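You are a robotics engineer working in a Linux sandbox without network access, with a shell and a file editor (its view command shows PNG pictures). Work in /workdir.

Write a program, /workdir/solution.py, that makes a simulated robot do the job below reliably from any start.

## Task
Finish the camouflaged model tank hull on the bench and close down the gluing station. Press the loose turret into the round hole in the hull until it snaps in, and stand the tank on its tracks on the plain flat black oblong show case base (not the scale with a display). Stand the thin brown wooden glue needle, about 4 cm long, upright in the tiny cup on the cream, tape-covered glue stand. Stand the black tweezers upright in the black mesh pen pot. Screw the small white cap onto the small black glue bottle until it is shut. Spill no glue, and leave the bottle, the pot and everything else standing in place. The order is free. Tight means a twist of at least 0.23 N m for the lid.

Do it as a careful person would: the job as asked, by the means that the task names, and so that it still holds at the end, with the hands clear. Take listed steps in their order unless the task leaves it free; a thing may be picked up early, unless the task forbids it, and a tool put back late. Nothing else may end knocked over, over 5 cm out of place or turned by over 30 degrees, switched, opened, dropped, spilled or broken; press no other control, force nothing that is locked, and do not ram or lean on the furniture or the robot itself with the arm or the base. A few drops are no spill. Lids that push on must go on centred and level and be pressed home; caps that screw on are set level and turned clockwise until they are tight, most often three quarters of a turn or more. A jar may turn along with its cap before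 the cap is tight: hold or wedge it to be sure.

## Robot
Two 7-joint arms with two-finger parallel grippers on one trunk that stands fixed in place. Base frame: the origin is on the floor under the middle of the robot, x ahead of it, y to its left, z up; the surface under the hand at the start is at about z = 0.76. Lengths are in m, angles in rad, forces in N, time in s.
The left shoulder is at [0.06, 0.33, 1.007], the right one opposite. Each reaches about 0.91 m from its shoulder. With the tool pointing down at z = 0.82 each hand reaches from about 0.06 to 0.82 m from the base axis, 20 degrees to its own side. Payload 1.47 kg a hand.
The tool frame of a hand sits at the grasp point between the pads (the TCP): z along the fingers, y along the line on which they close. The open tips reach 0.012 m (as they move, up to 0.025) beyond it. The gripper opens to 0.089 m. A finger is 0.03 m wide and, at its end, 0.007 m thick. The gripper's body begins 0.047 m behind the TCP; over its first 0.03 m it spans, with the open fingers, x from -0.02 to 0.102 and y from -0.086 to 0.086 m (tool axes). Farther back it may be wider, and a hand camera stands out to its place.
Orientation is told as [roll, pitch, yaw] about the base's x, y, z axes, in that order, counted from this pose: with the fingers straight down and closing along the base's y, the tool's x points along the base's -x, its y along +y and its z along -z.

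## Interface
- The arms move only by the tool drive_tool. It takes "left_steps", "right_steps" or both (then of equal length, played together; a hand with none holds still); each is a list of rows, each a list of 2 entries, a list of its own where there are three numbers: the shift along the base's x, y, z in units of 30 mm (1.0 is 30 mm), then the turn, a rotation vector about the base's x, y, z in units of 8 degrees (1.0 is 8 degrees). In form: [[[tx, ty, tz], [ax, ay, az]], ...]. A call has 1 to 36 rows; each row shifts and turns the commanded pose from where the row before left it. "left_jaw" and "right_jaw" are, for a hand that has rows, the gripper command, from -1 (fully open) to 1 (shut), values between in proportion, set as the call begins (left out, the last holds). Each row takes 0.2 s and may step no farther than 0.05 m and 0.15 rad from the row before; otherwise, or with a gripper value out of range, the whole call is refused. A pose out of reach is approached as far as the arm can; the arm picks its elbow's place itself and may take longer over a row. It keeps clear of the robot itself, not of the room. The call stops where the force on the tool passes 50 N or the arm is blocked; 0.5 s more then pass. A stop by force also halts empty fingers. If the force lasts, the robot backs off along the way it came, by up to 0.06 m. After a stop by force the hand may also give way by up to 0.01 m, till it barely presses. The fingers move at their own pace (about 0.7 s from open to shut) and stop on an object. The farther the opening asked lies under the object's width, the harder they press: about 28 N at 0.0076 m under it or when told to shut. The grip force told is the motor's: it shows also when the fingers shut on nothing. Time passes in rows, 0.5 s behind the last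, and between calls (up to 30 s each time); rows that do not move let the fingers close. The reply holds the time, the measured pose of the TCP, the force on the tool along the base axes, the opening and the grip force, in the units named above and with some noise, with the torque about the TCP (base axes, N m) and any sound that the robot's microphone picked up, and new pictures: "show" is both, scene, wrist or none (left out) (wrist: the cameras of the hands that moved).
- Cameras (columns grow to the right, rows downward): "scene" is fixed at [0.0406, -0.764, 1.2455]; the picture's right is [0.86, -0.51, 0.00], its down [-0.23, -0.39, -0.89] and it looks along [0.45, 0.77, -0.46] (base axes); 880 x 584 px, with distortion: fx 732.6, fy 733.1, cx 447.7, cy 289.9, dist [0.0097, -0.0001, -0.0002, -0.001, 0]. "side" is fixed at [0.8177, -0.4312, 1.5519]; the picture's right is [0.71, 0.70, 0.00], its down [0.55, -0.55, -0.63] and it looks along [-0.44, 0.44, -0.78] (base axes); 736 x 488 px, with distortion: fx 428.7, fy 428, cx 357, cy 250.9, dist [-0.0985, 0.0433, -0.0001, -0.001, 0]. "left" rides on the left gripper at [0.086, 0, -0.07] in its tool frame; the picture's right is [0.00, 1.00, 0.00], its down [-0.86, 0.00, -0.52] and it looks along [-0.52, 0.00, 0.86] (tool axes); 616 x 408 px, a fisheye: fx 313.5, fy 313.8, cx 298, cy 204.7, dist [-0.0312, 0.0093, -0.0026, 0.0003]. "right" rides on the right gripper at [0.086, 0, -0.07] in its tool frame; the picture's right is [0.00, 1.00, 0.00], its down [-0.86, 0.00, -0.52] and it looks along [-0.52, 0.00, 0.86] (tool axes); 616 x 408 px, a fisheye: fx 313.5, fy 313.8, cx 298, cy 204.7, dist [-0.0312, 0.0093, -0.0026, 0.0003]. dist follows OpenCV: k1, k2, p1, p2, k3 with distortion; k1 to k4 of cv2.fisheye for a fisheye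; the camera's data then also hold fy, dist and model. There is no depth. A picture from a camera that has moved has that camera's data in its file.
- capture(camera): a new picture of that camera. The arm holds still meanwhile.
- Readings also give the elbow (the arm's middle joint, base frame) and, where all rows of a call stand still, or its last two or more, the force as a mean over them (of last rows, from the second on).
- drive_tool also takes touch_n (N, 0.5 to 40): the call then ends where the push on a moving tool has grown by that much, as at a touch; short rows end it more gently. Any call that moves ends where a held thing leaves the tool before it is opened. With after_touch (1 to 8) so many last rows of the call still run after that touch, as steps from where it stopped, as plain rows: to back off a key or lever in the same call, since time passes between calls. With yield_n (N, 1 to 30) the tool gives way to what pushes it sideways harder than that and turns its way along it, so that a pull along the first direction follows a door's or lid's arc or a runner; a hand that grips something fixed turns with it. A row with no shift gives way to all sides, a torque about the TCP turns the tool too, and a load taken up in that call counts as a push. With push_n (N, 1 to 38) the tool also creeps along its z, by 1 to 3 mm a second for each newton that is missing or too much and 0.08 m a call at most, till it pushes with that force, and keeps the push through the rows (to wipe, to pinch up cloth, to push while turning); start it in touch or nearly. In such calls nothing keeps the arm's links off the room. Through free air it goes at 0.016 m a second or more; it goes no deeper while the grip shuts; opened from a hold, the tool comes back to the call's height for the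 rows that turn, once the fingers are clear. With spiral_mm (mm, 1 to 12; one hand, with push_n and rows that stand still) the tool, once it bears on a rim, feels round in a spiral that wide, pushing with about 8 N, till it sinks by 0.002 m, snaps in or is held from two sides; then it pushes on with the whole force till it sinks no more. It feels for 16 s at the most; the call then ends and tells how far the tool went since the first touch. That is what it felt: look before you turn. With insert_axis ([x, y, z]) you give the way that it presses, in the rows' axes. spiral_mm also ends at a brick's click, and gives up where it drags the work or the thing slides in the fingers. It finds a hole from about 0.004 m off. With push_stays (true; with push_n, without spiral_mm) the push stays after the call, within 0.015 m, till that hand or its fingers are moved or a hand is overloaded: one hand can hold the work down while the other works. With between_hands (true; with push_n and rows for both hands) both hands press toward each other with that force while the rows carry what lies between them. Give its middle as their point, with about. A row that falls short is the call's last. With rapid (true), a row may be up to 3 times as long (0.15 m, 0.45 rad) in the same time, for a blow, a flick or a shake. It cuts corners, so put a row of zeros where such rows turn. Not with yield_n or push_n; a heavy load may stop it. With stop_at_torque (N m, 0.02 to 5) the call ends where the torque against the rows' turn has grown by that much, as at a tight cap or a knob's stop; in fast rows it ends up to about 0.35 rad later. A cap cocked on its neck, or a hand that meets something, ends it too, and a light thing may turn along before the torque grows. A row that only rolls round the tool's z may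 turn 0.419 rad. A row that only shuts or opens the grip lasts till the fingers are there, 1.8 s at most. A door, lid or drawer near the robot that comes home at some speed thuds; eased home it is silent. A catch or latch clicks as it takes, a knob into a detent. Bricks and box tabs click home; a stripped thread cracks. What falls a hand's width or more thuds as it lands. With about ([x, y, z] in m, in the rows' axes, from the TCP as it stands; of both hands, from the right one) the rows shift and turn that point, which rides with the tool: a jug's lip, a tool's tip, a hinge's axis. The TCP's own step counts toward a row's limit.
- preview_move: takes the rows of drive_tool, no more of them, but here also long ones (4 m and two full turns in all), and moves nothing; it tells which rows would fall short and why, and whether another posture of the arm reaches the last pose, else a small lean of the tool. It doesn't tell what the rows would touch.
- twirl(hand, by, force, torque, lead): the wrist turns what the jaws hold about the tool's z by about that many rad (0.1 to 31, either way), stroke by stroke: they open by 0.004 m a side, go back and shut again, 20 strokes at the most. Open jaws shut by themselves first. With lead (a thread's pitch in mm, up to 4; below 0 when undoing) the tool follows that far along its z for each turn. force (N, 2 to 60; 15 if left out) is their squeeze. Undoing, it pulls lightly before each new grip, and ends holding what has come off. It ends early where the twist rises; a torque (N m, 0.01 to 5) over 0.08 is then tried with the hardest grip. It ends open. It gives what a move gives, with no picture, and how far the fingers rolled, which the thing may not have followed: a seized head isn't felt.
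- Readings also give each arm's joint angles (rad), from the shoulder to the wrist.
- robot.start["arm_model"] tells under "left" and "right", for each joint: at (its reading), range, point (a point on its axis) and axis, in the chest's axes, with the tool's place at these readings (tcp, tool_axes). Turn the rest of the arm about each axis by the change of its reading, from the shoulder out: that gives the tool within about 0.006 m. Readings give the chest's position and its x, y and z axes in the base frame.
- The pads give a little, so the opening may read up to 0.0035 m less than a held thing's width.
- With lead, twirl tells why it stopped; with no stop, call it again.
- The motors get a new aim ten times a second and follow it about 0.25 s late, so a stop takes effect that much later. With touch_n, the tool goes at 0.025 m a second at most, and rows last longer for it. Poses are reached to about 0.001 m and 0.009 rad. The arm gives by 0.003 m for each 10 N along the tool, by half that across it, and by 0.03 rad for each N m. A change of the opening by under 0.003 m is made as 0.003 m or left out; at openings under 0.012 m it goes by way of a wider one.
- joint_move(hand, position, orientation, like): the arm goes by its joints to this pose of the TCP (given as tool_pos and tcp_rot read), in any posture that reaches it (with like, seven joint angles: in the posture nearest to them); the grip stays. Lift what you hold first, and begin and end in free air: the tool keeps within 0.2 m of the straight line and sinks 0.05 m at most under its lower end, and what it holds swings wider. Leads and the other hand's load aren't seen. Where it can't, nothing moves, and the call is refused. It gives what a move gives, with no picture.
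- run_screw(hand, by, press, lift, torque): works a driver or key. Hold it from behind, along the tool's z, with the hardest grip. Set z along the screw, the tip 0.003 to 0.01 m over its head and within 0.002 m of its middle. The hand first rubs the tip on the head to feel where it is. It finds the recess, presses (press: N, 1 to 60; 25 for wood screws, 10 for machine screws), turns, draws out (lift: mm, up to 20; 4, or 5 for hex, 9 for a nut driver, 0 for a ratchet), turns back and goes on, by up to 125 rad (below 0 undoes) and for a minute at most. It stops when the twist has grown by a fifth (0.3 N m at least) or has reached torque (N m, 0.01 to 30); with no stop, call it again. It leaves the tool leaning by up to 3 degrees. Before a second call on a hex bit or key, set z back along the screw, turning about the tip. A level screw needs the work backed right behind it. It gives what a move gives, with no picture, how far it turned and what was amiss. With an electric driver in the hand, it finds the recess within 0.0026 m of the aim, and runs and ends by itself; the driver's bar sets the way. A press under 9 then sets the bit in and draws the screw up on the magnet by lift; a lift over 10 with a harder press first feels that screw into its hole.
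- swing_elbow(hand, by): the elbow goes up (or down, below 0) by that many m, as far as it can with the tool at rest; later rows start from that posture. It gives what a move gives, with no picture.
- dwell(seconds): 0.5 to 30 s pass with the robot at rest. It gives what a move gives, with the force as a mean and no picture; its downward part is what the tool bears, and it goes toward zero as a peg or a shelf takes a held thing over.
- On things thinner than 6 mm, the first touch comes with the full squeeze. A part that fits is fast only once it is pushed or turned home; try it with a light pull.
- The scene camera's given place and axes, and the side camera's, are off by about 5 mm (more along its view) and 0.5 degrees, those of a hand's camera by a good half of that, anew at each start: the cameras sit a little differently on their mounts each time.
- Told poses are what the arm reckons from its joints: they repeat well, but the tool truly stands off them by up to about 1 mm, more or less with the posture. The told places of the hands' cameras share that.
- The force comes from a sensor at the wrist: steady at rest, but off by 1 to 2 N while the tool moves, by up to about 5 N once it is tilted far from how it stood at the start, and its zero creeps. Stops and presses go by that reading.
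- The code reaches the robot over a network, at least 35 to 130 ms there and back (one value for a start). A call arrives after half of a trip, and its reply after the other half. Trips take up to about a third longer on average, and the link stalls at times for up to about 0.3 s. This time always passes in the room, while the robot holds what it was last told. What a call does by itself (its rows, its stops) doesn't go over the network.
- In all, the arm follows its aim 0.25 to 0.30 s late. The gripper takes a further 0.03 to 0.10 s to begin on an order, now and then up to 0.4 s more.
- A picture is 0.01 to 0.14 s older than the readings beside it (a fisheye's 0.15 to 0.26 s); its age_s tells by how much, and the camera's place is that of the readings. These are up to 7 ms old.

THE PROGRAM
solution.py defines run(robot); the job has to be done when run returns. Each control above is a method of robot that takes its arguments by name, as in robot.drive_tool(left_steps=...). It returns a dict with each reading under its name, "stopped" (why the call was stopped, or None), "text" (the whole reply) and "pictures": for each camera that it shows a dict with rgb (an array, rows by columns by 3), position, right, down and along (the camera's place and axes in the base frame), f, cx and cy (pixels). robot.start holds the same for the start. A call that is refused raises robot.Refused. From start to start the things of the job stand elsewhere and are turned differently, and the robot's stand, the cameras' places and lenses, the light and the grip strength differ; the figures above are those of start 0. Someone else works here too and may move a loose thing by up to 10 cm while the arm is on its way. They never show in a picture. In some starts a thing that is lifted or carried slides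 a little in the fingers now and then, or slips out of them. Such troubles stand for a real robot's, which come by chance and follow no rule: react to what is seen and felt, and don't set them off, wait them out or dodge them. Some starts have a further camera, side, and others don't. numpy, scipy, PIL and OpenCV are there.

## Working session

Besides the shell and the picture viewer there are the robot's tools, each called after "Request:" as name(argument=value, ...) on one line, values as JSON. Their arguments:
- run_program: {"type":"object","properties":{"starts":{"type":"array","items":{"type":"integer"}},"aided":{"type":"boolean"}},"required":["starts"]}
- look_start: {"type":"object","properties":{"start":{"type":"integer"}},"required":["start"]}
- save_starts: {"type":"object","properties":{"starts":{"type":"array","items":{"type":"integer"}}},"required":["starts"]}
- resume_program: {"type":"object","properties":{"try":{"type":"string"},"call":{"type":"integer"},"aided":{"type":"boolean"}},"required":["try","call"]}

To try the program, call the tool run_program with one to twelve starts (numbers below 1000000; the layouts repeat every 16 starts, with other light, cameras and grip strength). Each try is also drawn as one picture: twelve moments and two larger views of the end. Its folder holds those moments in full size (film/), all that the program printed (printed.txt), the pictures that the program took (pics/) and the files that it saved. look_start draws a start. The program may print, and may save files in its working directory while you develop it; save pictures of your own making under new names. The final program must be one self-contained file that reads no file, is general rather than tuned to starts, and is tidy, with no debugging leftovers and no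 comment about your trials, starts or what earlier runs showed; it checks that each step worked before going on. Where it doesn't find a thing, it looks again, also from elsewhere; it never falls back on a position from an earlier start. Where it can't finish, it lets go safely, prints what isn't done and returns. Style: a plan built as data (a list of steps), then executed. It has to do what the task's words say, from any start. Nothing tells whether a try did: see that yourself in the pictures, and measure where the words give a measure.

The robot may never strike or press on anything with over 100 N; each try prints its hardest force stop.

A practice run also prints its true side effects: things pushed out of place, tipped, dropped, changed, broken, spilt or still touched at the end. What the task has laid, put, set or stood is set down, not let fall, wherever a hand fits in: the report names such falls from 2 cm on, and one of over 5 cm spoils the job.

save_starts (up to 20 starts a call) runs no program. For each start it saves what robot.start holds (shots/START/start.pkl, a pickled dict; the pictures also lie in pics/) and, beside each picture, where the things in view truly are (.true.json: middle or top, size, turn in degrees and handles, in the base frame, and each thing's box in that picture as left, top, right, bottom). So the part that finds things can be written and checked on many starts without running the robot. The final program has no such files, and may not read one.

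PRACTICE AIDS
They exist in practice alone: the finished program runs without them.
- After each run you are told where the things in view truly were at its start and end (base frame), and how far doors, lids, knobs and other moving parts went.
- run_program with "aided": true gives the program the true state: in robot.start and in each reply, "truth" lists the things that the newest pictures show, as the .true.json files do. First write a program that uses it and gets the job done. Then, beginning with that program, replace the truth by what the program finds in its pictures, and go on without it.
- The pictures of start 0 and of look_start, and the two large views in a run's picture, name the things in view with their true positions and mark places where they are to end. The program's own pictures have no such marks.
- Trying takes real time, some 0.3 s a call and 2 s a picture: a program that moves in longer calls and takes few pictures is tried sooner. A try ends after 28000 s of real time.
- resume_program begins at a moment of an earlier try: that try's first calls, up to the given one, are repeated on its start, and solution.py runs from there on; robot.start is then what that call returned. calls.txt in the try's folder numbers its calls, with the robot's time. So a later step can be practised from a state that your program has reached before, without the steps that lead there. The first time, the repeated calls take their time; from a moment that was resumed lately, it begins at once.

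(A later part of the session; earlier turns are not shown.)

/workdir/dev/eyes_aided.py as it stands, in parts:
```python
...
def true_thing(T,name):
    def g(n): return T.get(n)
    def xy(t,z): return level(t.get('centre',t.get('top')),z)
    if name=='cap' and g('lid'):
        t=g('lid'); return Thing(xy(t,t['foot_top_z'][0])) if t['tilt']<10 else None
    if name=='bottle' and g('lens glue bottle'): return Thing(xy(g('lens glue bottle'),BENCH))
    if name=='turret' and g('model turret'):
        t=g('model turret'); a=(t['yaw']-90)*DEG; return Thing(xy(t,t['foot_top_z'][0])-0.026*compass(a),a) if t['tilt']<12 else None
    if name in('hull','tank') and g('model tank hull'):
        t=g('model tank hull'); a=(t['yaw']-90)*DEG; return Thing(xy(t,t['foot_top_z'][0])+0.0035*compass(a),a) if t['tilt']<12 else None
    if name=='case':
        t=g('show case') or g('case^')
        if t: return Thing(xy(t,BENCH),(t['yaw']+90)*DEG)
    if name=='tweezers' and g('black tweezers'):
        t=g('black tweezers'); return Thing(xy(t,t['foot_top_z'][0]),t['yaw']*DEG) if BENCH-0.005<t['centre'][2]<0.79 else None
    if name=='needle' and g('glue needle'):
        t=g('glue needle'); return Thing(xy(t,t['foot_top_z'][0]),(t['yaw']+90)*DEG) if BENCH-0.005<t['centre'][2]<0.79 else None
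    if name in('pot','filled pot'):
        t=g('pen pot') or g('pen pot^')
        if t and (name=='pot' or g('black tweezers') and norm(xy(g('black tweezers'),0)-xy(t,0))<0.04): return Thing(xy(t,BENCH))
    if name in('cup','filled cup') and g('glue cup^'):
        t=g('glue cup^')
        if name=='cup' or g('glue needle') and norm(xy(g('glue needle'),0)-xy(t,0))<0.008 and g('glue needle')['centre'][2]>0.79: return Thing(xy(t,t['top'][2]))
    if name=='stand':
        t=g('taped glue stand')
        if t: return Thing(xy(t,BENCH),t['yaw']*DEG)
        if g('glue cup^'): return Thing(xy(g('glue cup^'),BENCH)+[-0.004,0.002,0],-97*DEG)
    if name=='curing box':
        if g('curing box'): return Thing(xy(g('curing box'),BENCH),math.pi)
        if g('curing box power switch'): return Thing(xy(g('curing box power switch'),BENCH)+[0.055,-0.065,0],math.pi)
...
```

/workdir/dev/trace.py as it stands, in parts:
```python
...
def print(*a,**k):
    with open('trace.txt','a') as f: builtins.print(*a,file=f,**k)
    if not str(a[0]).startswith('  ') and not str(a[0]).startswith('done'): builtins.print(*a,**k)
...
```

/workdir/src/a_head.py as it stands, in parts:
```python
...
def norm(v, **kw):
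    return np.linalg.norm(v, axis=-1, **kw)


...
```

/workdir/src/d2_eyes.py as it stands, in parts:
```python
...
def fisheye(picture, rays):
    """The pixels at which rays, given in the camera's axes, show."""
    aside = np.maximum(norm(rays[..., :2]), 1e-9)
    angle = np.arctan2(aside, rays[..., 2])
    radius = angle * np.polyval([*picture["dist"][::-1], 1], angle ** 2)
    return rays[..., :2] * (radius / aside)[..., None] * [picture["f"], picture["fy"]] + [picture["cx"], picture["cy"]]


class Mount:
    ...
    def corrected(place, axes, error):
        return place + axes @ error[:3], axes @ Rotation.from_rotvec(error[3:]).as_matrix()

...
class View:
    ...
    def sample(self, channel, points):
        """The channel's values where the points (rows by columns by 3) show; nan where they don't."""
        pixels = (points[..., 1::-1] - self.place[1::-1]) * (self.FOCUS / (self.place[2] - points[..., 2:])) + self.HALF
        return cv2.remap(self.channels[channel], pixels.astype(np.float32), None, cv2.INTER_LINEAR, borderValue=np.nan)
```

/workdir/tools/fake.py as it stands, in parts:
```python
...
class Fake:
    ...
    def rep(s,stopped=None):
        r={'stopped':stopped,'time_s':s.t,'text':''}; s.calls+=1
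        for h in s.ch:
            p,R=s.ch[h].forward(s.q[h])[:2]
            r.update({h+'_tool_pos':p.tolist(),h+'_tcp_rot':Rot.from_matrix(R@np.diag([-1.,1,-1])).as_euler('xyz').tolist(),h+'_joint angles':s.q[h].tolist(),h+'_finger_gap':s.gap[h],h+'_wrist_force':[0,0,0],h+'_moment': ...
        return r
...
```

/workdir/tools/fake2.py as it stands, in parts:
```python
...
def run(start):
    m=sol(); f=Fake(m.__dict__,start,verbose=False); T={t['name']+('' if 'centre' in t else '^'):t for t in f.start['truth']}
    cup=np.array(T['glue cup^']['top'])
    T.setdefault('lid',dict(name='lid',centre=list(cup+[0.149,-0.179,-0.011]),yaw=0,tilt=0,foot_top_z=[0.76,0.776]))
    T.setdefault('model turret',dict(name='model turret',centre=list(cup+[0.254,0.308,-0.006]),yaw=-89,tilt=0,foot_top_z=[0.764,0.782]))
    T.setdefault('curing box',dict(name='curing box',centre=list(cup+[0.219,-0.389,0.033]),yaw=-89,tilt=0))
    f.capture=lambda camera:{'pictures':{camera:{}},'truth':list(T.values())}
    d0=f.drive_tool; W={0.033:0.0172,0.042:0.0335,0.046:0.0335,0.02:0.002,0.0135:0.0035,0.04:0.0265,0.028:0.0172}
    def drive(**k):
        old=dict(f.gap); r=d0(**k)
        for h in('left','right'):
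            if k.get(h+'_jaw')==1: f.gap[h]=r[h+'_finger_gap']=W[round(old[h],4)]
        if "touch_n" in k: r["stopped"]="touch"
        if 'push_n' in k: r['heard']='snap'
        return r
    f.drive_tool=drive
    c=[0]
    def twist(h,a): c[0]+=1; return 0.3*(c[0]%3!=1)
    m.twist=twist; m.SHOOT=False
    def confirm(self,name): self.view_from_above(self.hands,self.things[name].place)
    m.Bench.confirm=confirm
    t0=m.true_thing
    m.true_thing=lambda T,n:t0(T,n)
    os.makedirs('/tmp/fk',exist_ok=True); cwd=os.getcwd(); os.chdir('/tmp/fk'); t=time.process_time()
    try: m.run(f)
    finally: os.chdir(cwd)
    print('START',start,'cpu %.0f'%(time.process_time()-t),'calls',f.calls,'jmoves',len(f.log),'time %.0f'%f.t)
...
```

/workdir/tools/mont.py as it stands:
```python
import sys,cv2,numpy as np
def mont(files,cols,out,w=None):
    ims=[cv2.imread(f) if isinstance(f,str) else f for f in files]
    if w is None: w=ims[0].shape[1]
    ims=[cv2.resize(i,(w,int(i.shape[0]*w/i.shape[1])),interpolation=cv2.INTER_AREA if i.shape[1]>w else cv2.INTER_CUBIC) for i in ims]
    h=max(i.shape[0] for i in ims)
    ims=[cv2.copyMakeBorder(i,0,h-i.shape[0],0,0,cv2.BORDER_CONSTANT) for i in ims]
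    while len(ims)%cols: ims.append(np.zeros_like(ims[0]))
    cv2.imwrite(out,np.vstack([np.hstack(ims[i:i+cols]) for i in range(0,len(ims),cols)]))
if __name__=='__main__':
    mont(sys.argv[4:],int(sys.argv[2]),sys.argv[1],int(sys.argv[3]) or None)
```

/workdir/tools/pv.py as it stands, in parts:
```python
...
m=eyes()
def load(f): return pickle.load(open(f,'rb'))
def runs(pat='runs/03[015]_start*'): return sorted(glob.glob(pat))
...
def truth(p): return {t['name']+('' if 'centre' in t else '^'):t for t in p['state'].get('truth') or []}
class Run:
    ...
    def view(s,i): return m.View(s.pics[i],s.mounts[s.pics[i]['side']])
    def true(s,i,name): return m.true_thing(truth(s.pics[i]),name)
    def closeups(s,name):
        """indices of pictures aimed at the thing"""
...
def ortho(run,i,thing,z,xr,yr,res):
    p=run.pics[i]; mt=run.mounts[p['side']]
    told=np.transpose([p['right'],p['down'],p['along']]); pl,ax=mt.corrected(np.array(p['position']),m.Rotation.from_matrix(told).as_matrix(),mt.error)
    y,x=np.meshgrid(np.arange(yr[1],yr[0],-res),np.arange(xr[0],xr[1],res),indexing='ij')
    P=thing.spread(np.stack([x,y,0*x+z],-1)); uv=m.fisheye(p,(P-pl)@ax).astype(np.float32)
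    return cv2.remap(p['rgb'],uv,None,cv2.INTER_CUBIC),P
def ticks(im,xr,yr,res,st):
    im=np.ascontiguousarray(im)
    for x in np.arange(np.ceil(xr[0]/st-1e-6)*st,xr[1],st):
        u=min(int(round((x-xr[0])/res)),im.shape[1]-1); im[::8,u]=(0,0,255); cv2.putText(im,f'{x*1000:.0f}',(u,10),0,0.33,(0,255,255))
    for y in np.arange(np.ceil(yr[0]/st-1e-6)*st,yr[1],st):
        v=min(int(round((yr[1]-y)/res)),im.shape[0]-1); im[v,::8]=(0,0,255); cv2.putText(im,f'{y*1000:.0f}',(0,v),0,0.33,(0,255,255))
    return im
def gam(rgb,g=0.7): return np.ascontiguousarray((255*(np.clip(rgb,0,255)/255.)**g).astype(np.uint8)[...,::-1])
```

View /workdir/view/a.png

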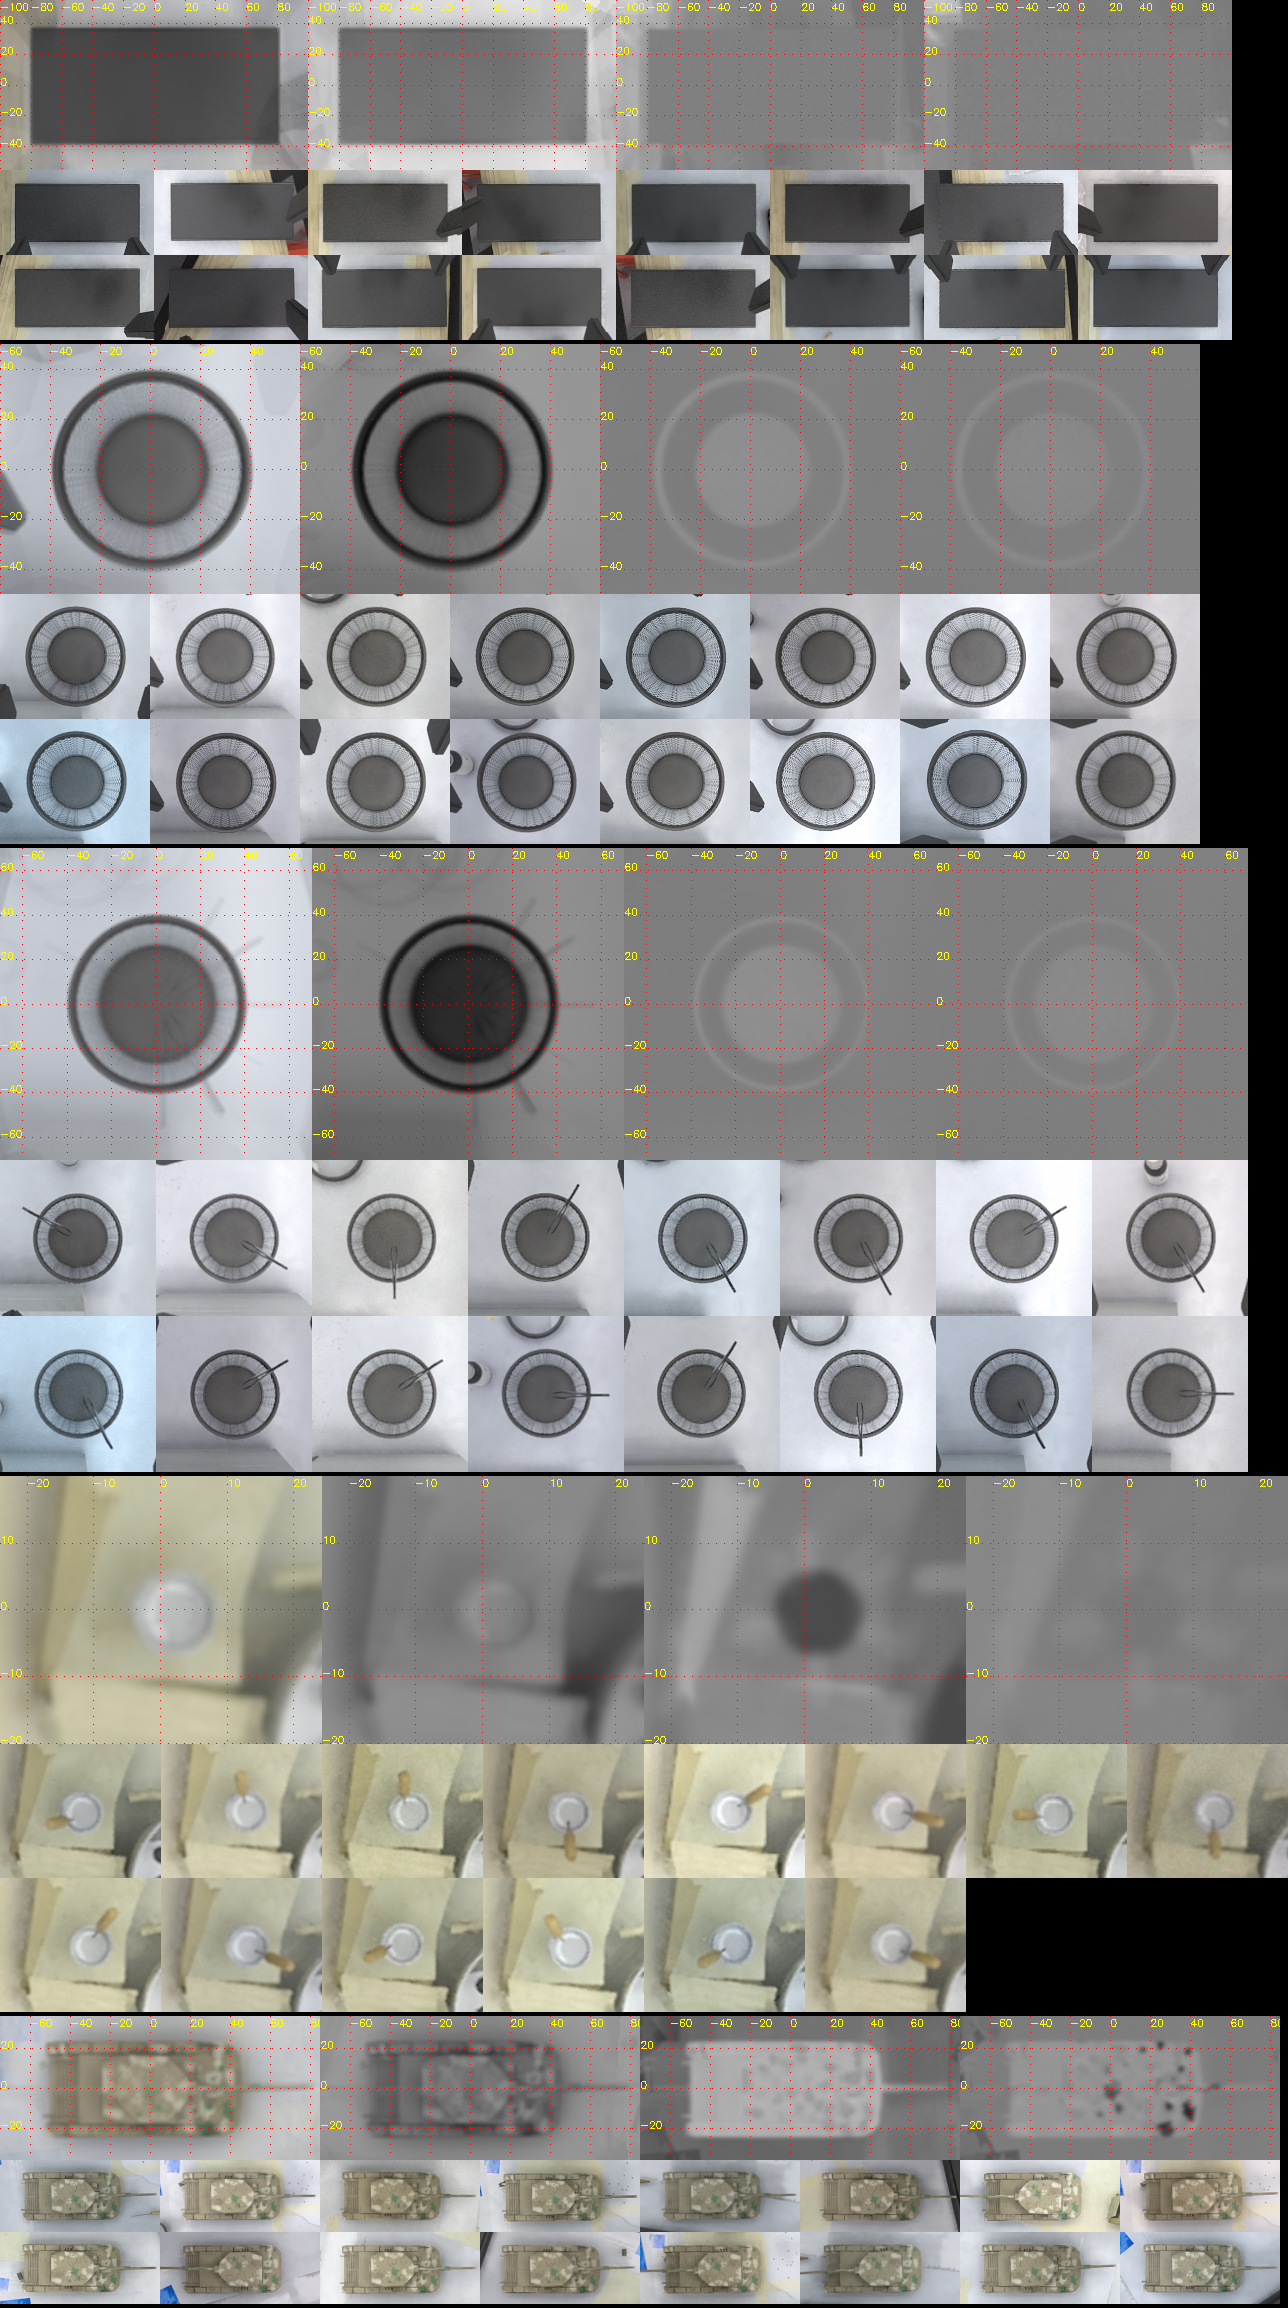

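```bash
cd /workdir; cat > /tmp/f3.py <<'EOF'
import sys; sys.path.insert(0,'tools')
from pv import *
for path in runs():
    fs=sorted(glob.glob(path+'/[0-9]*.pkl')); held=None
    for f in fs:
        p=load(f); T=truth(p); n,c=T.get('glue needle'),T.get('glue cup^')
        if p['held']=='needle' and n: held=(p['side'],np.round(np.degrees(p['state'][p['side']+'_tcp_rot'])),n['centre'],n['tilt'])
        if n and c and n['centre'][2]>0.785 and not p['held']:
            print(path[5:],'rel',np.round(np.subtract(n['centre'],c['top'])*1000),'tilt',n['tilt'],n['foot_top_z'],n.get('size'),held); break
print(c,n)
EOF
python /tmp/f3.py; cat shots/0/pics/*scene.true.json 2>/dev/null | python -c "
import json,sys
d=json.load(sys.stdin); d=d if isinstance(d,list) else d['things']
for t in d:
    if 'cup' in t['name'] or 'needle' in t['name'] or 'pot' in t['name'] or 'stand' in t['name']: print(t)"
```

```text
030_start1 rel [-2. -3. 16.] tilt 23 [0.778, 0.812] [0.004, 0.003, 0.035] ('right', array([ -0., -27., 105.]), [0.332, -0.093, 0.831], 0)
031_start2 rel [ 1.  3. 15.] tilt 26 [0.778, 0.811] [0.004, 0.003, 0.035] ('right', array([ -0., -26., 150.]), [0.382, -0.04, 0.833], 0)
031_start3 rel [ 0.  3. 16.] tilt 27 [0.778, 0.811] [0.004, 0.003, 0.035] ('right', array([  0., -27., 150.]), [0.331, -0.042, 0.831], 0)
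035_start10 rel [ 2. -4. 15.] tilt 33 [0.778, 0.81] [0.004, 0.003, 0.035] ('left', array([ -0., -33., -30.]), [0.329, 0.007, 0.831], 1)
035_start11 rel [ 5.  2. 15.] tilt 33 [0.778, 0.81] [0.004, 0.003, 0.035] ('right', array([ -0., -27., 165.]), [0.332, -0.042, 0.83], 0)
035_start12 rel [ 6.  0. 15.] tilt 36 [0.779, 0.809] [0.004, 0.003, 0.035] ('right', array([ -0., -27., 150.]), [0.332, -0.041, 0.83], 1)
035_start13 rel [-2. -1. 16.] tilt 24 [0.778, 0.812] [0.004, 0.003, 0.035] ('left', array([  0., -32., -30.]), [0.33, 0.008, 0.83], 1)
035_start14 rel [ 2. -4. 15.] tilt 33 [0.778, 0.81] [0.004, 0.003, 0.035] ('left', array([ -0., -33., -30.]), [0.33, 0.009, 0.829], 0)
035_start15 rel [ 3.  3. 15.] tilt 31 [0.778, 0.811] [0.004, 0.003, 0.035] ('right', array([ -0., -26., 150.]), [0.331, -0.04, 0.83], 0)
035_start4 rel [ 5. -2. 15.] tilt 37 [0.778, 0.809] [0.004, 0.003, 0.035] ('right', array([ -0., -27., 150.]), [0.379, -0.042, 0.832], 1)
035_start5 rel [-2. -1. 16.] tilt 26 [0.778, 0.811] [0.004, 0.003, 0.035] ('right', array([ -0., -41., 120.]), [0.382, 0.009, 0.857], 1)
035_start7 rel [-1.  2. 16.] tilt 25 [0.778, 0.811] [0.004, 0.003, 0.035] ('right', array([ -0., -26., 105.]), [0.331, -0.042, 0.831], 0)
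035_start8 rel [-1. -2. 15.] tilt 26 [0.778, 0.811] [0.004, 0.003, 0.035] ('right', array([  0., -27., 150.]), [0.382, -0.042, 0.831], 0)
035_start9 rel [ 5. -2. 15.] tilt 36 [0.778, 0.809] [0.004, 0.003, 0.035] ('right', array([ -0., -27., 150.]), [0.381, -0.043, 0.831], 1)
{'name': 'glue cup', 'top': [0.381, -0.041, 0.779], 'size': [0.01, 0.01], 'yaw': -90.0} {'name': 'glue needle', 'centre': [0.386, -0.043, 0.794], 'size': [0.004, 0.003, 0.035], 'yaw': -125.0, 'tilt': 36, 'foot_top_z': [0.778, 0.809]}
{'name': 'glue needle', 'centre': [0.273, 0.125, 0.762], 'size': [0.004, 0.003, 0.035], 'yaw': -90.0, 'tilt': 90, 'foot_top_z': [0.76, 0.763], 'box': [249, 312, 273, 319]}
{'name': 'glue cup', 'top': [0.331, -0.041, 0.779], 'size': [0.01, 0.01], 'yaw': -90.0}
{'name': 'pen pot', 'top': [0.62, -0.237, 0.764], 'size': [0.055, 0.055], 'yaw': 113.0}
```

```bash
cd /workdir; cat > /tmp/f4.py <<'EOF'
import sys; sys.path.insert(0,'tools')
from pv import *
rows=[[],[],[],[]]
for path in runs()[1:17:2]:
    r=Run(path); t=m.true_thing(r.T0,'bottle')
    # side-on: vertical plane through the axis, facing the camera
    cand=[i for i in range(8) if 0.17<np.hypot(*(np.array(r.pics[i]['position'])-t.place)[:2])<0.3 and np.isfinite(r.view(i).sample(0,(t.place+[[0,0,0],[0,0,.073]])[None])).all()]
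    i=cand[0]; p=r.pics[i]; mt=r.mounts[p['side']]; v=r.view(i)
    d=(v.place-t.place); d[2]=0; d/=np.linalg.norm(d); side=np.cross([0,0,1],d)
    z,x=np.meshgrid(np.arange(.09,-.015,-.0004),np.arange(-.025,.025,.0004),indexing='ij'); P=t.place+x[...,None]*side+z[...,None]*[0,0,1]
    told=np.transpose([p['right'],p['down'],p['along']]); pl,ax=mt.corrected(np.array(p['position']),m.Rotation.from_matrix(told).as_matrix(),mt.error)
    im=cv2.remap(p['rgb'],m.fisheye(p,(P-pl)@ax).astype(np.float32),None,cv2.INTER_CUBIC); rows[0].append(ticks(gam(im),(-.025,.025),(-.015,.09),.0004,.01))
    c=[i for i in r.closeups('bottle') if r.true(i,'cap') and r.true(i,'cap').place[2]>0.8][0]
    rows[1].append(ticks(gam(ortho(r,c,r.true(c,'bottle'),0.077,(-.025,.025),(-.02,.02),.0004)[0]),(-.025,.025),(-.02,.02),.0004,.01))
    for k,(name,z) in enumerate((('cap',.016),('cup',.019))):
        t=m.true_thing(r.T0,name); i=min(range(8),key=lambda i:np.hypot(*(np.array(r.pics[i]['position'])-t.place)[:2])+9*np.isnan(r.view(i).sample(0,t.place[None,None]))[0,0])
        rows[2+k].append(gam(ortho(r,i,t,z,(-.05,.05),(-.045,.045),.0008)[0]))
box=[]
for path in runs()[1:17:4]:
    r=Run(path); t=m.true_thing(r.T0,'curing box'); box.append(ticks(gam(ortho(r,5,t,0.105,(-.125,.125),(-.125,.125),.001)[0]),(-.125,.125),(-.125,.125),.001,.04))
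rows.append(box); rows=[np.hstack(x) for x in rows]; w=min(x.shape[1] for x in rows)
cv2.imwrite('view/a.png',np.vstack([x[:,:w] for x in rows]))
EOF
python /tmp/f4.py
```

```text
Traceback (most recent call last):
  File "/tmp/f4.py", line 8, in <module>
    i=cand[0]; p=r.pics[i]; mt=r.mounts[p['side']]; v=r.view(i)
      ~~~~^^^
IndexError: list index out of range
```

View /workdir/view/a.png

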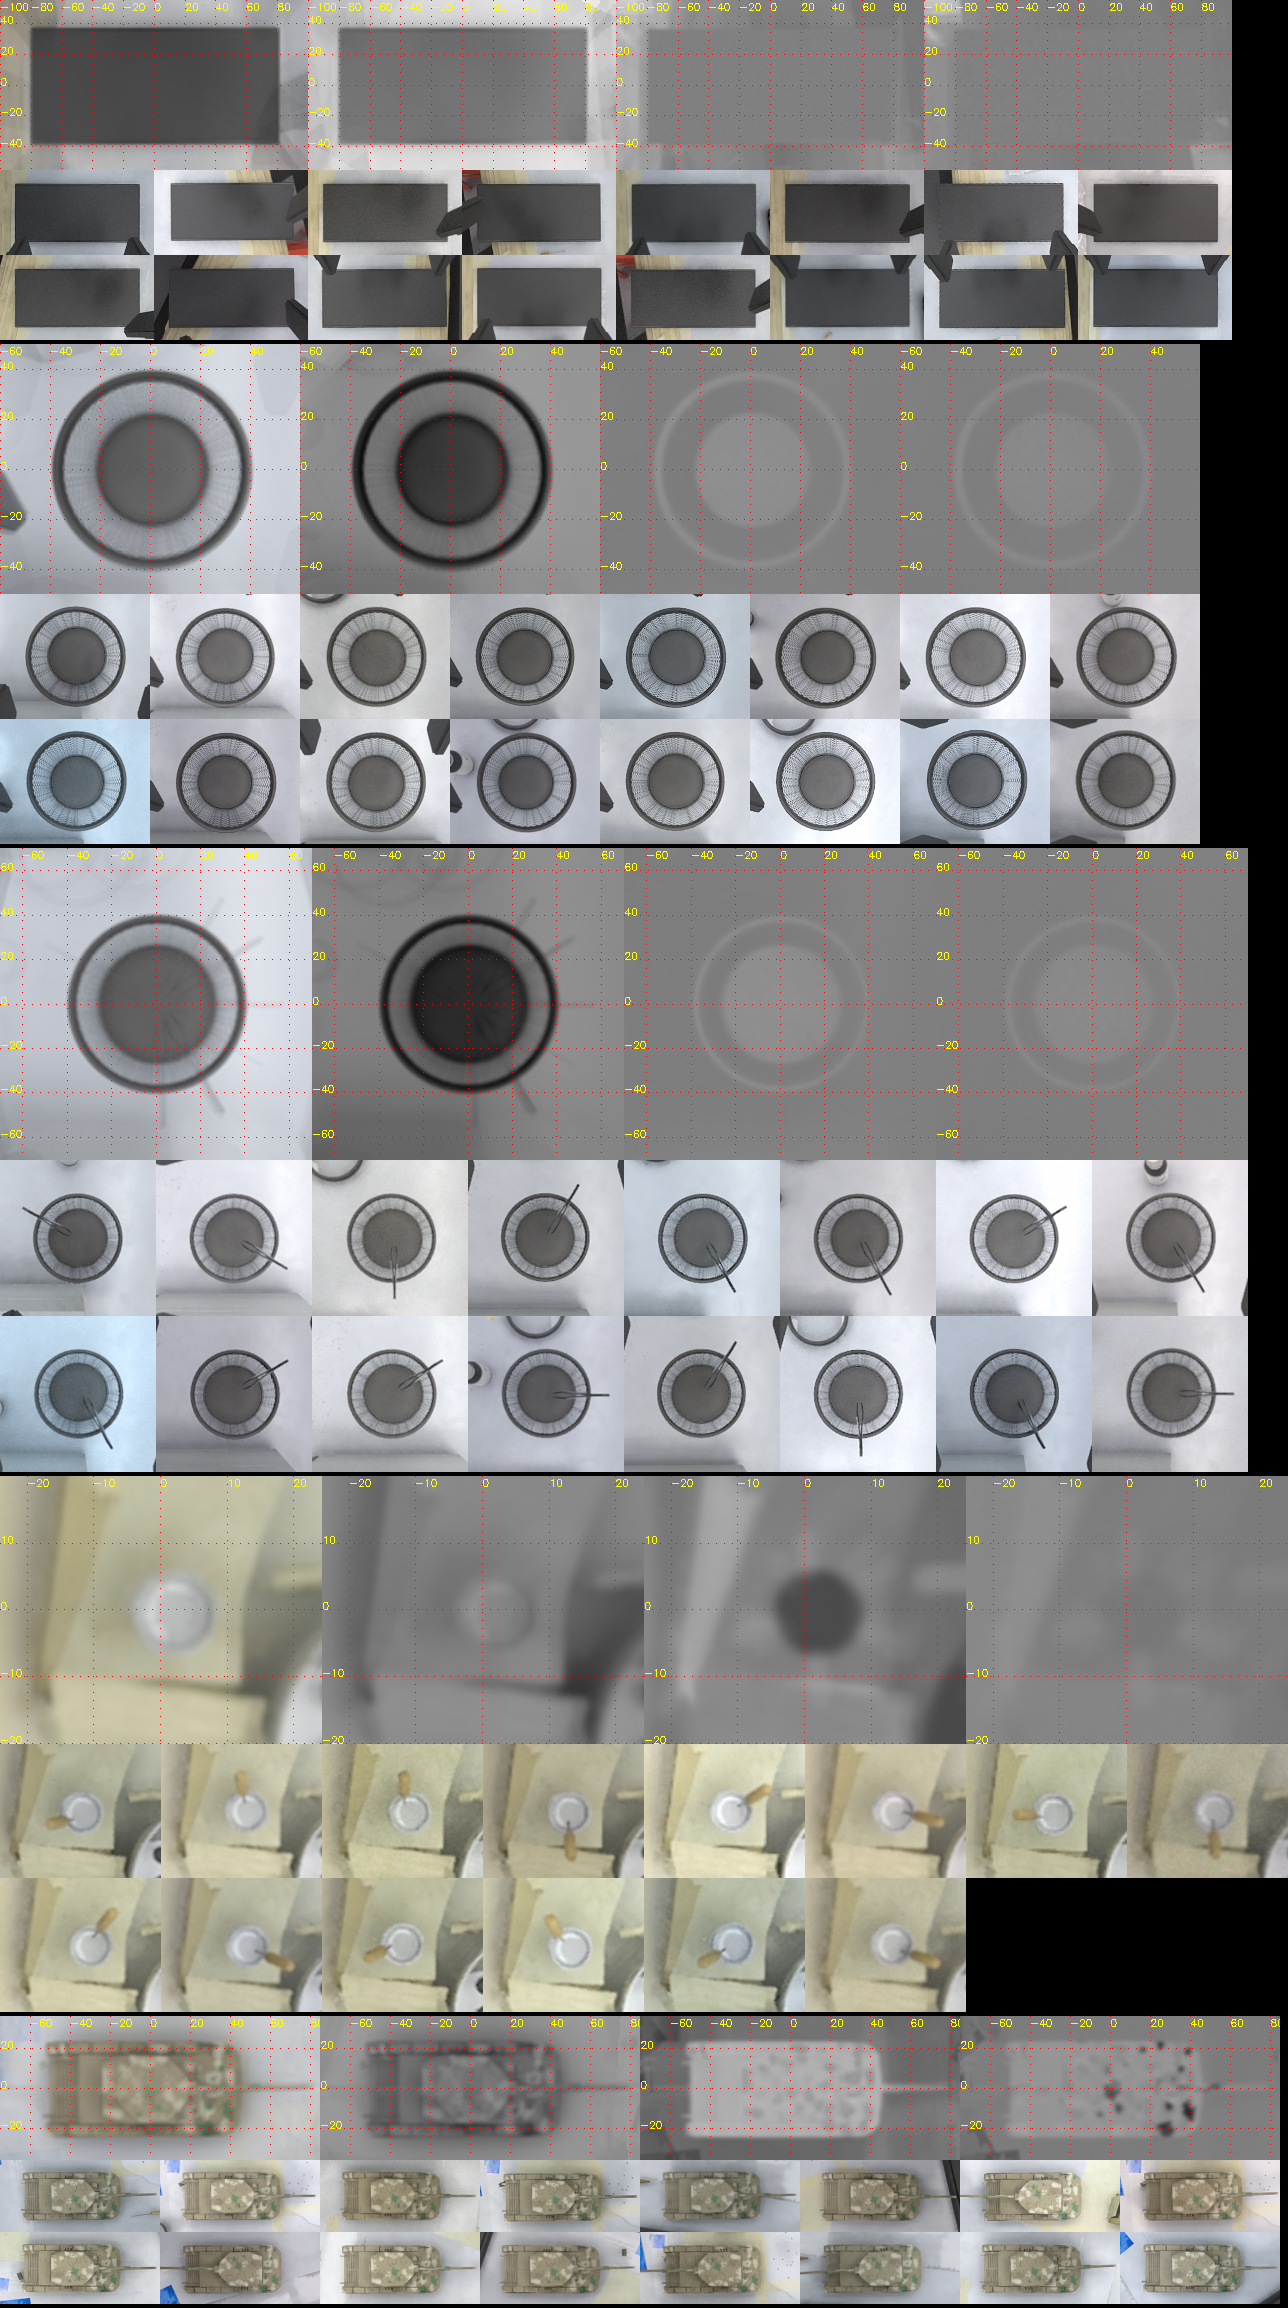

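```bash
cd /workdir; rm view/a.png; sed -i 's/cand=\[i for i in range(8) if 0.17<np.hypot(\*(np.array(r.pics\[i\]\[.position.\])-t.place)\[:2\])<0.3 and/cand=[i for i in sorted(range(8),key=lambda i:-np.hypot(*(np.array(r.pics[i]["position"])-t.place)[:2])) if/' /tmp/f4.py; python /tmp/f4.py && ls -la view/a.png
```

```text
-rw-r--r-- 1 agent agent 1173754 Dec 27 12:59 view/a.png
```

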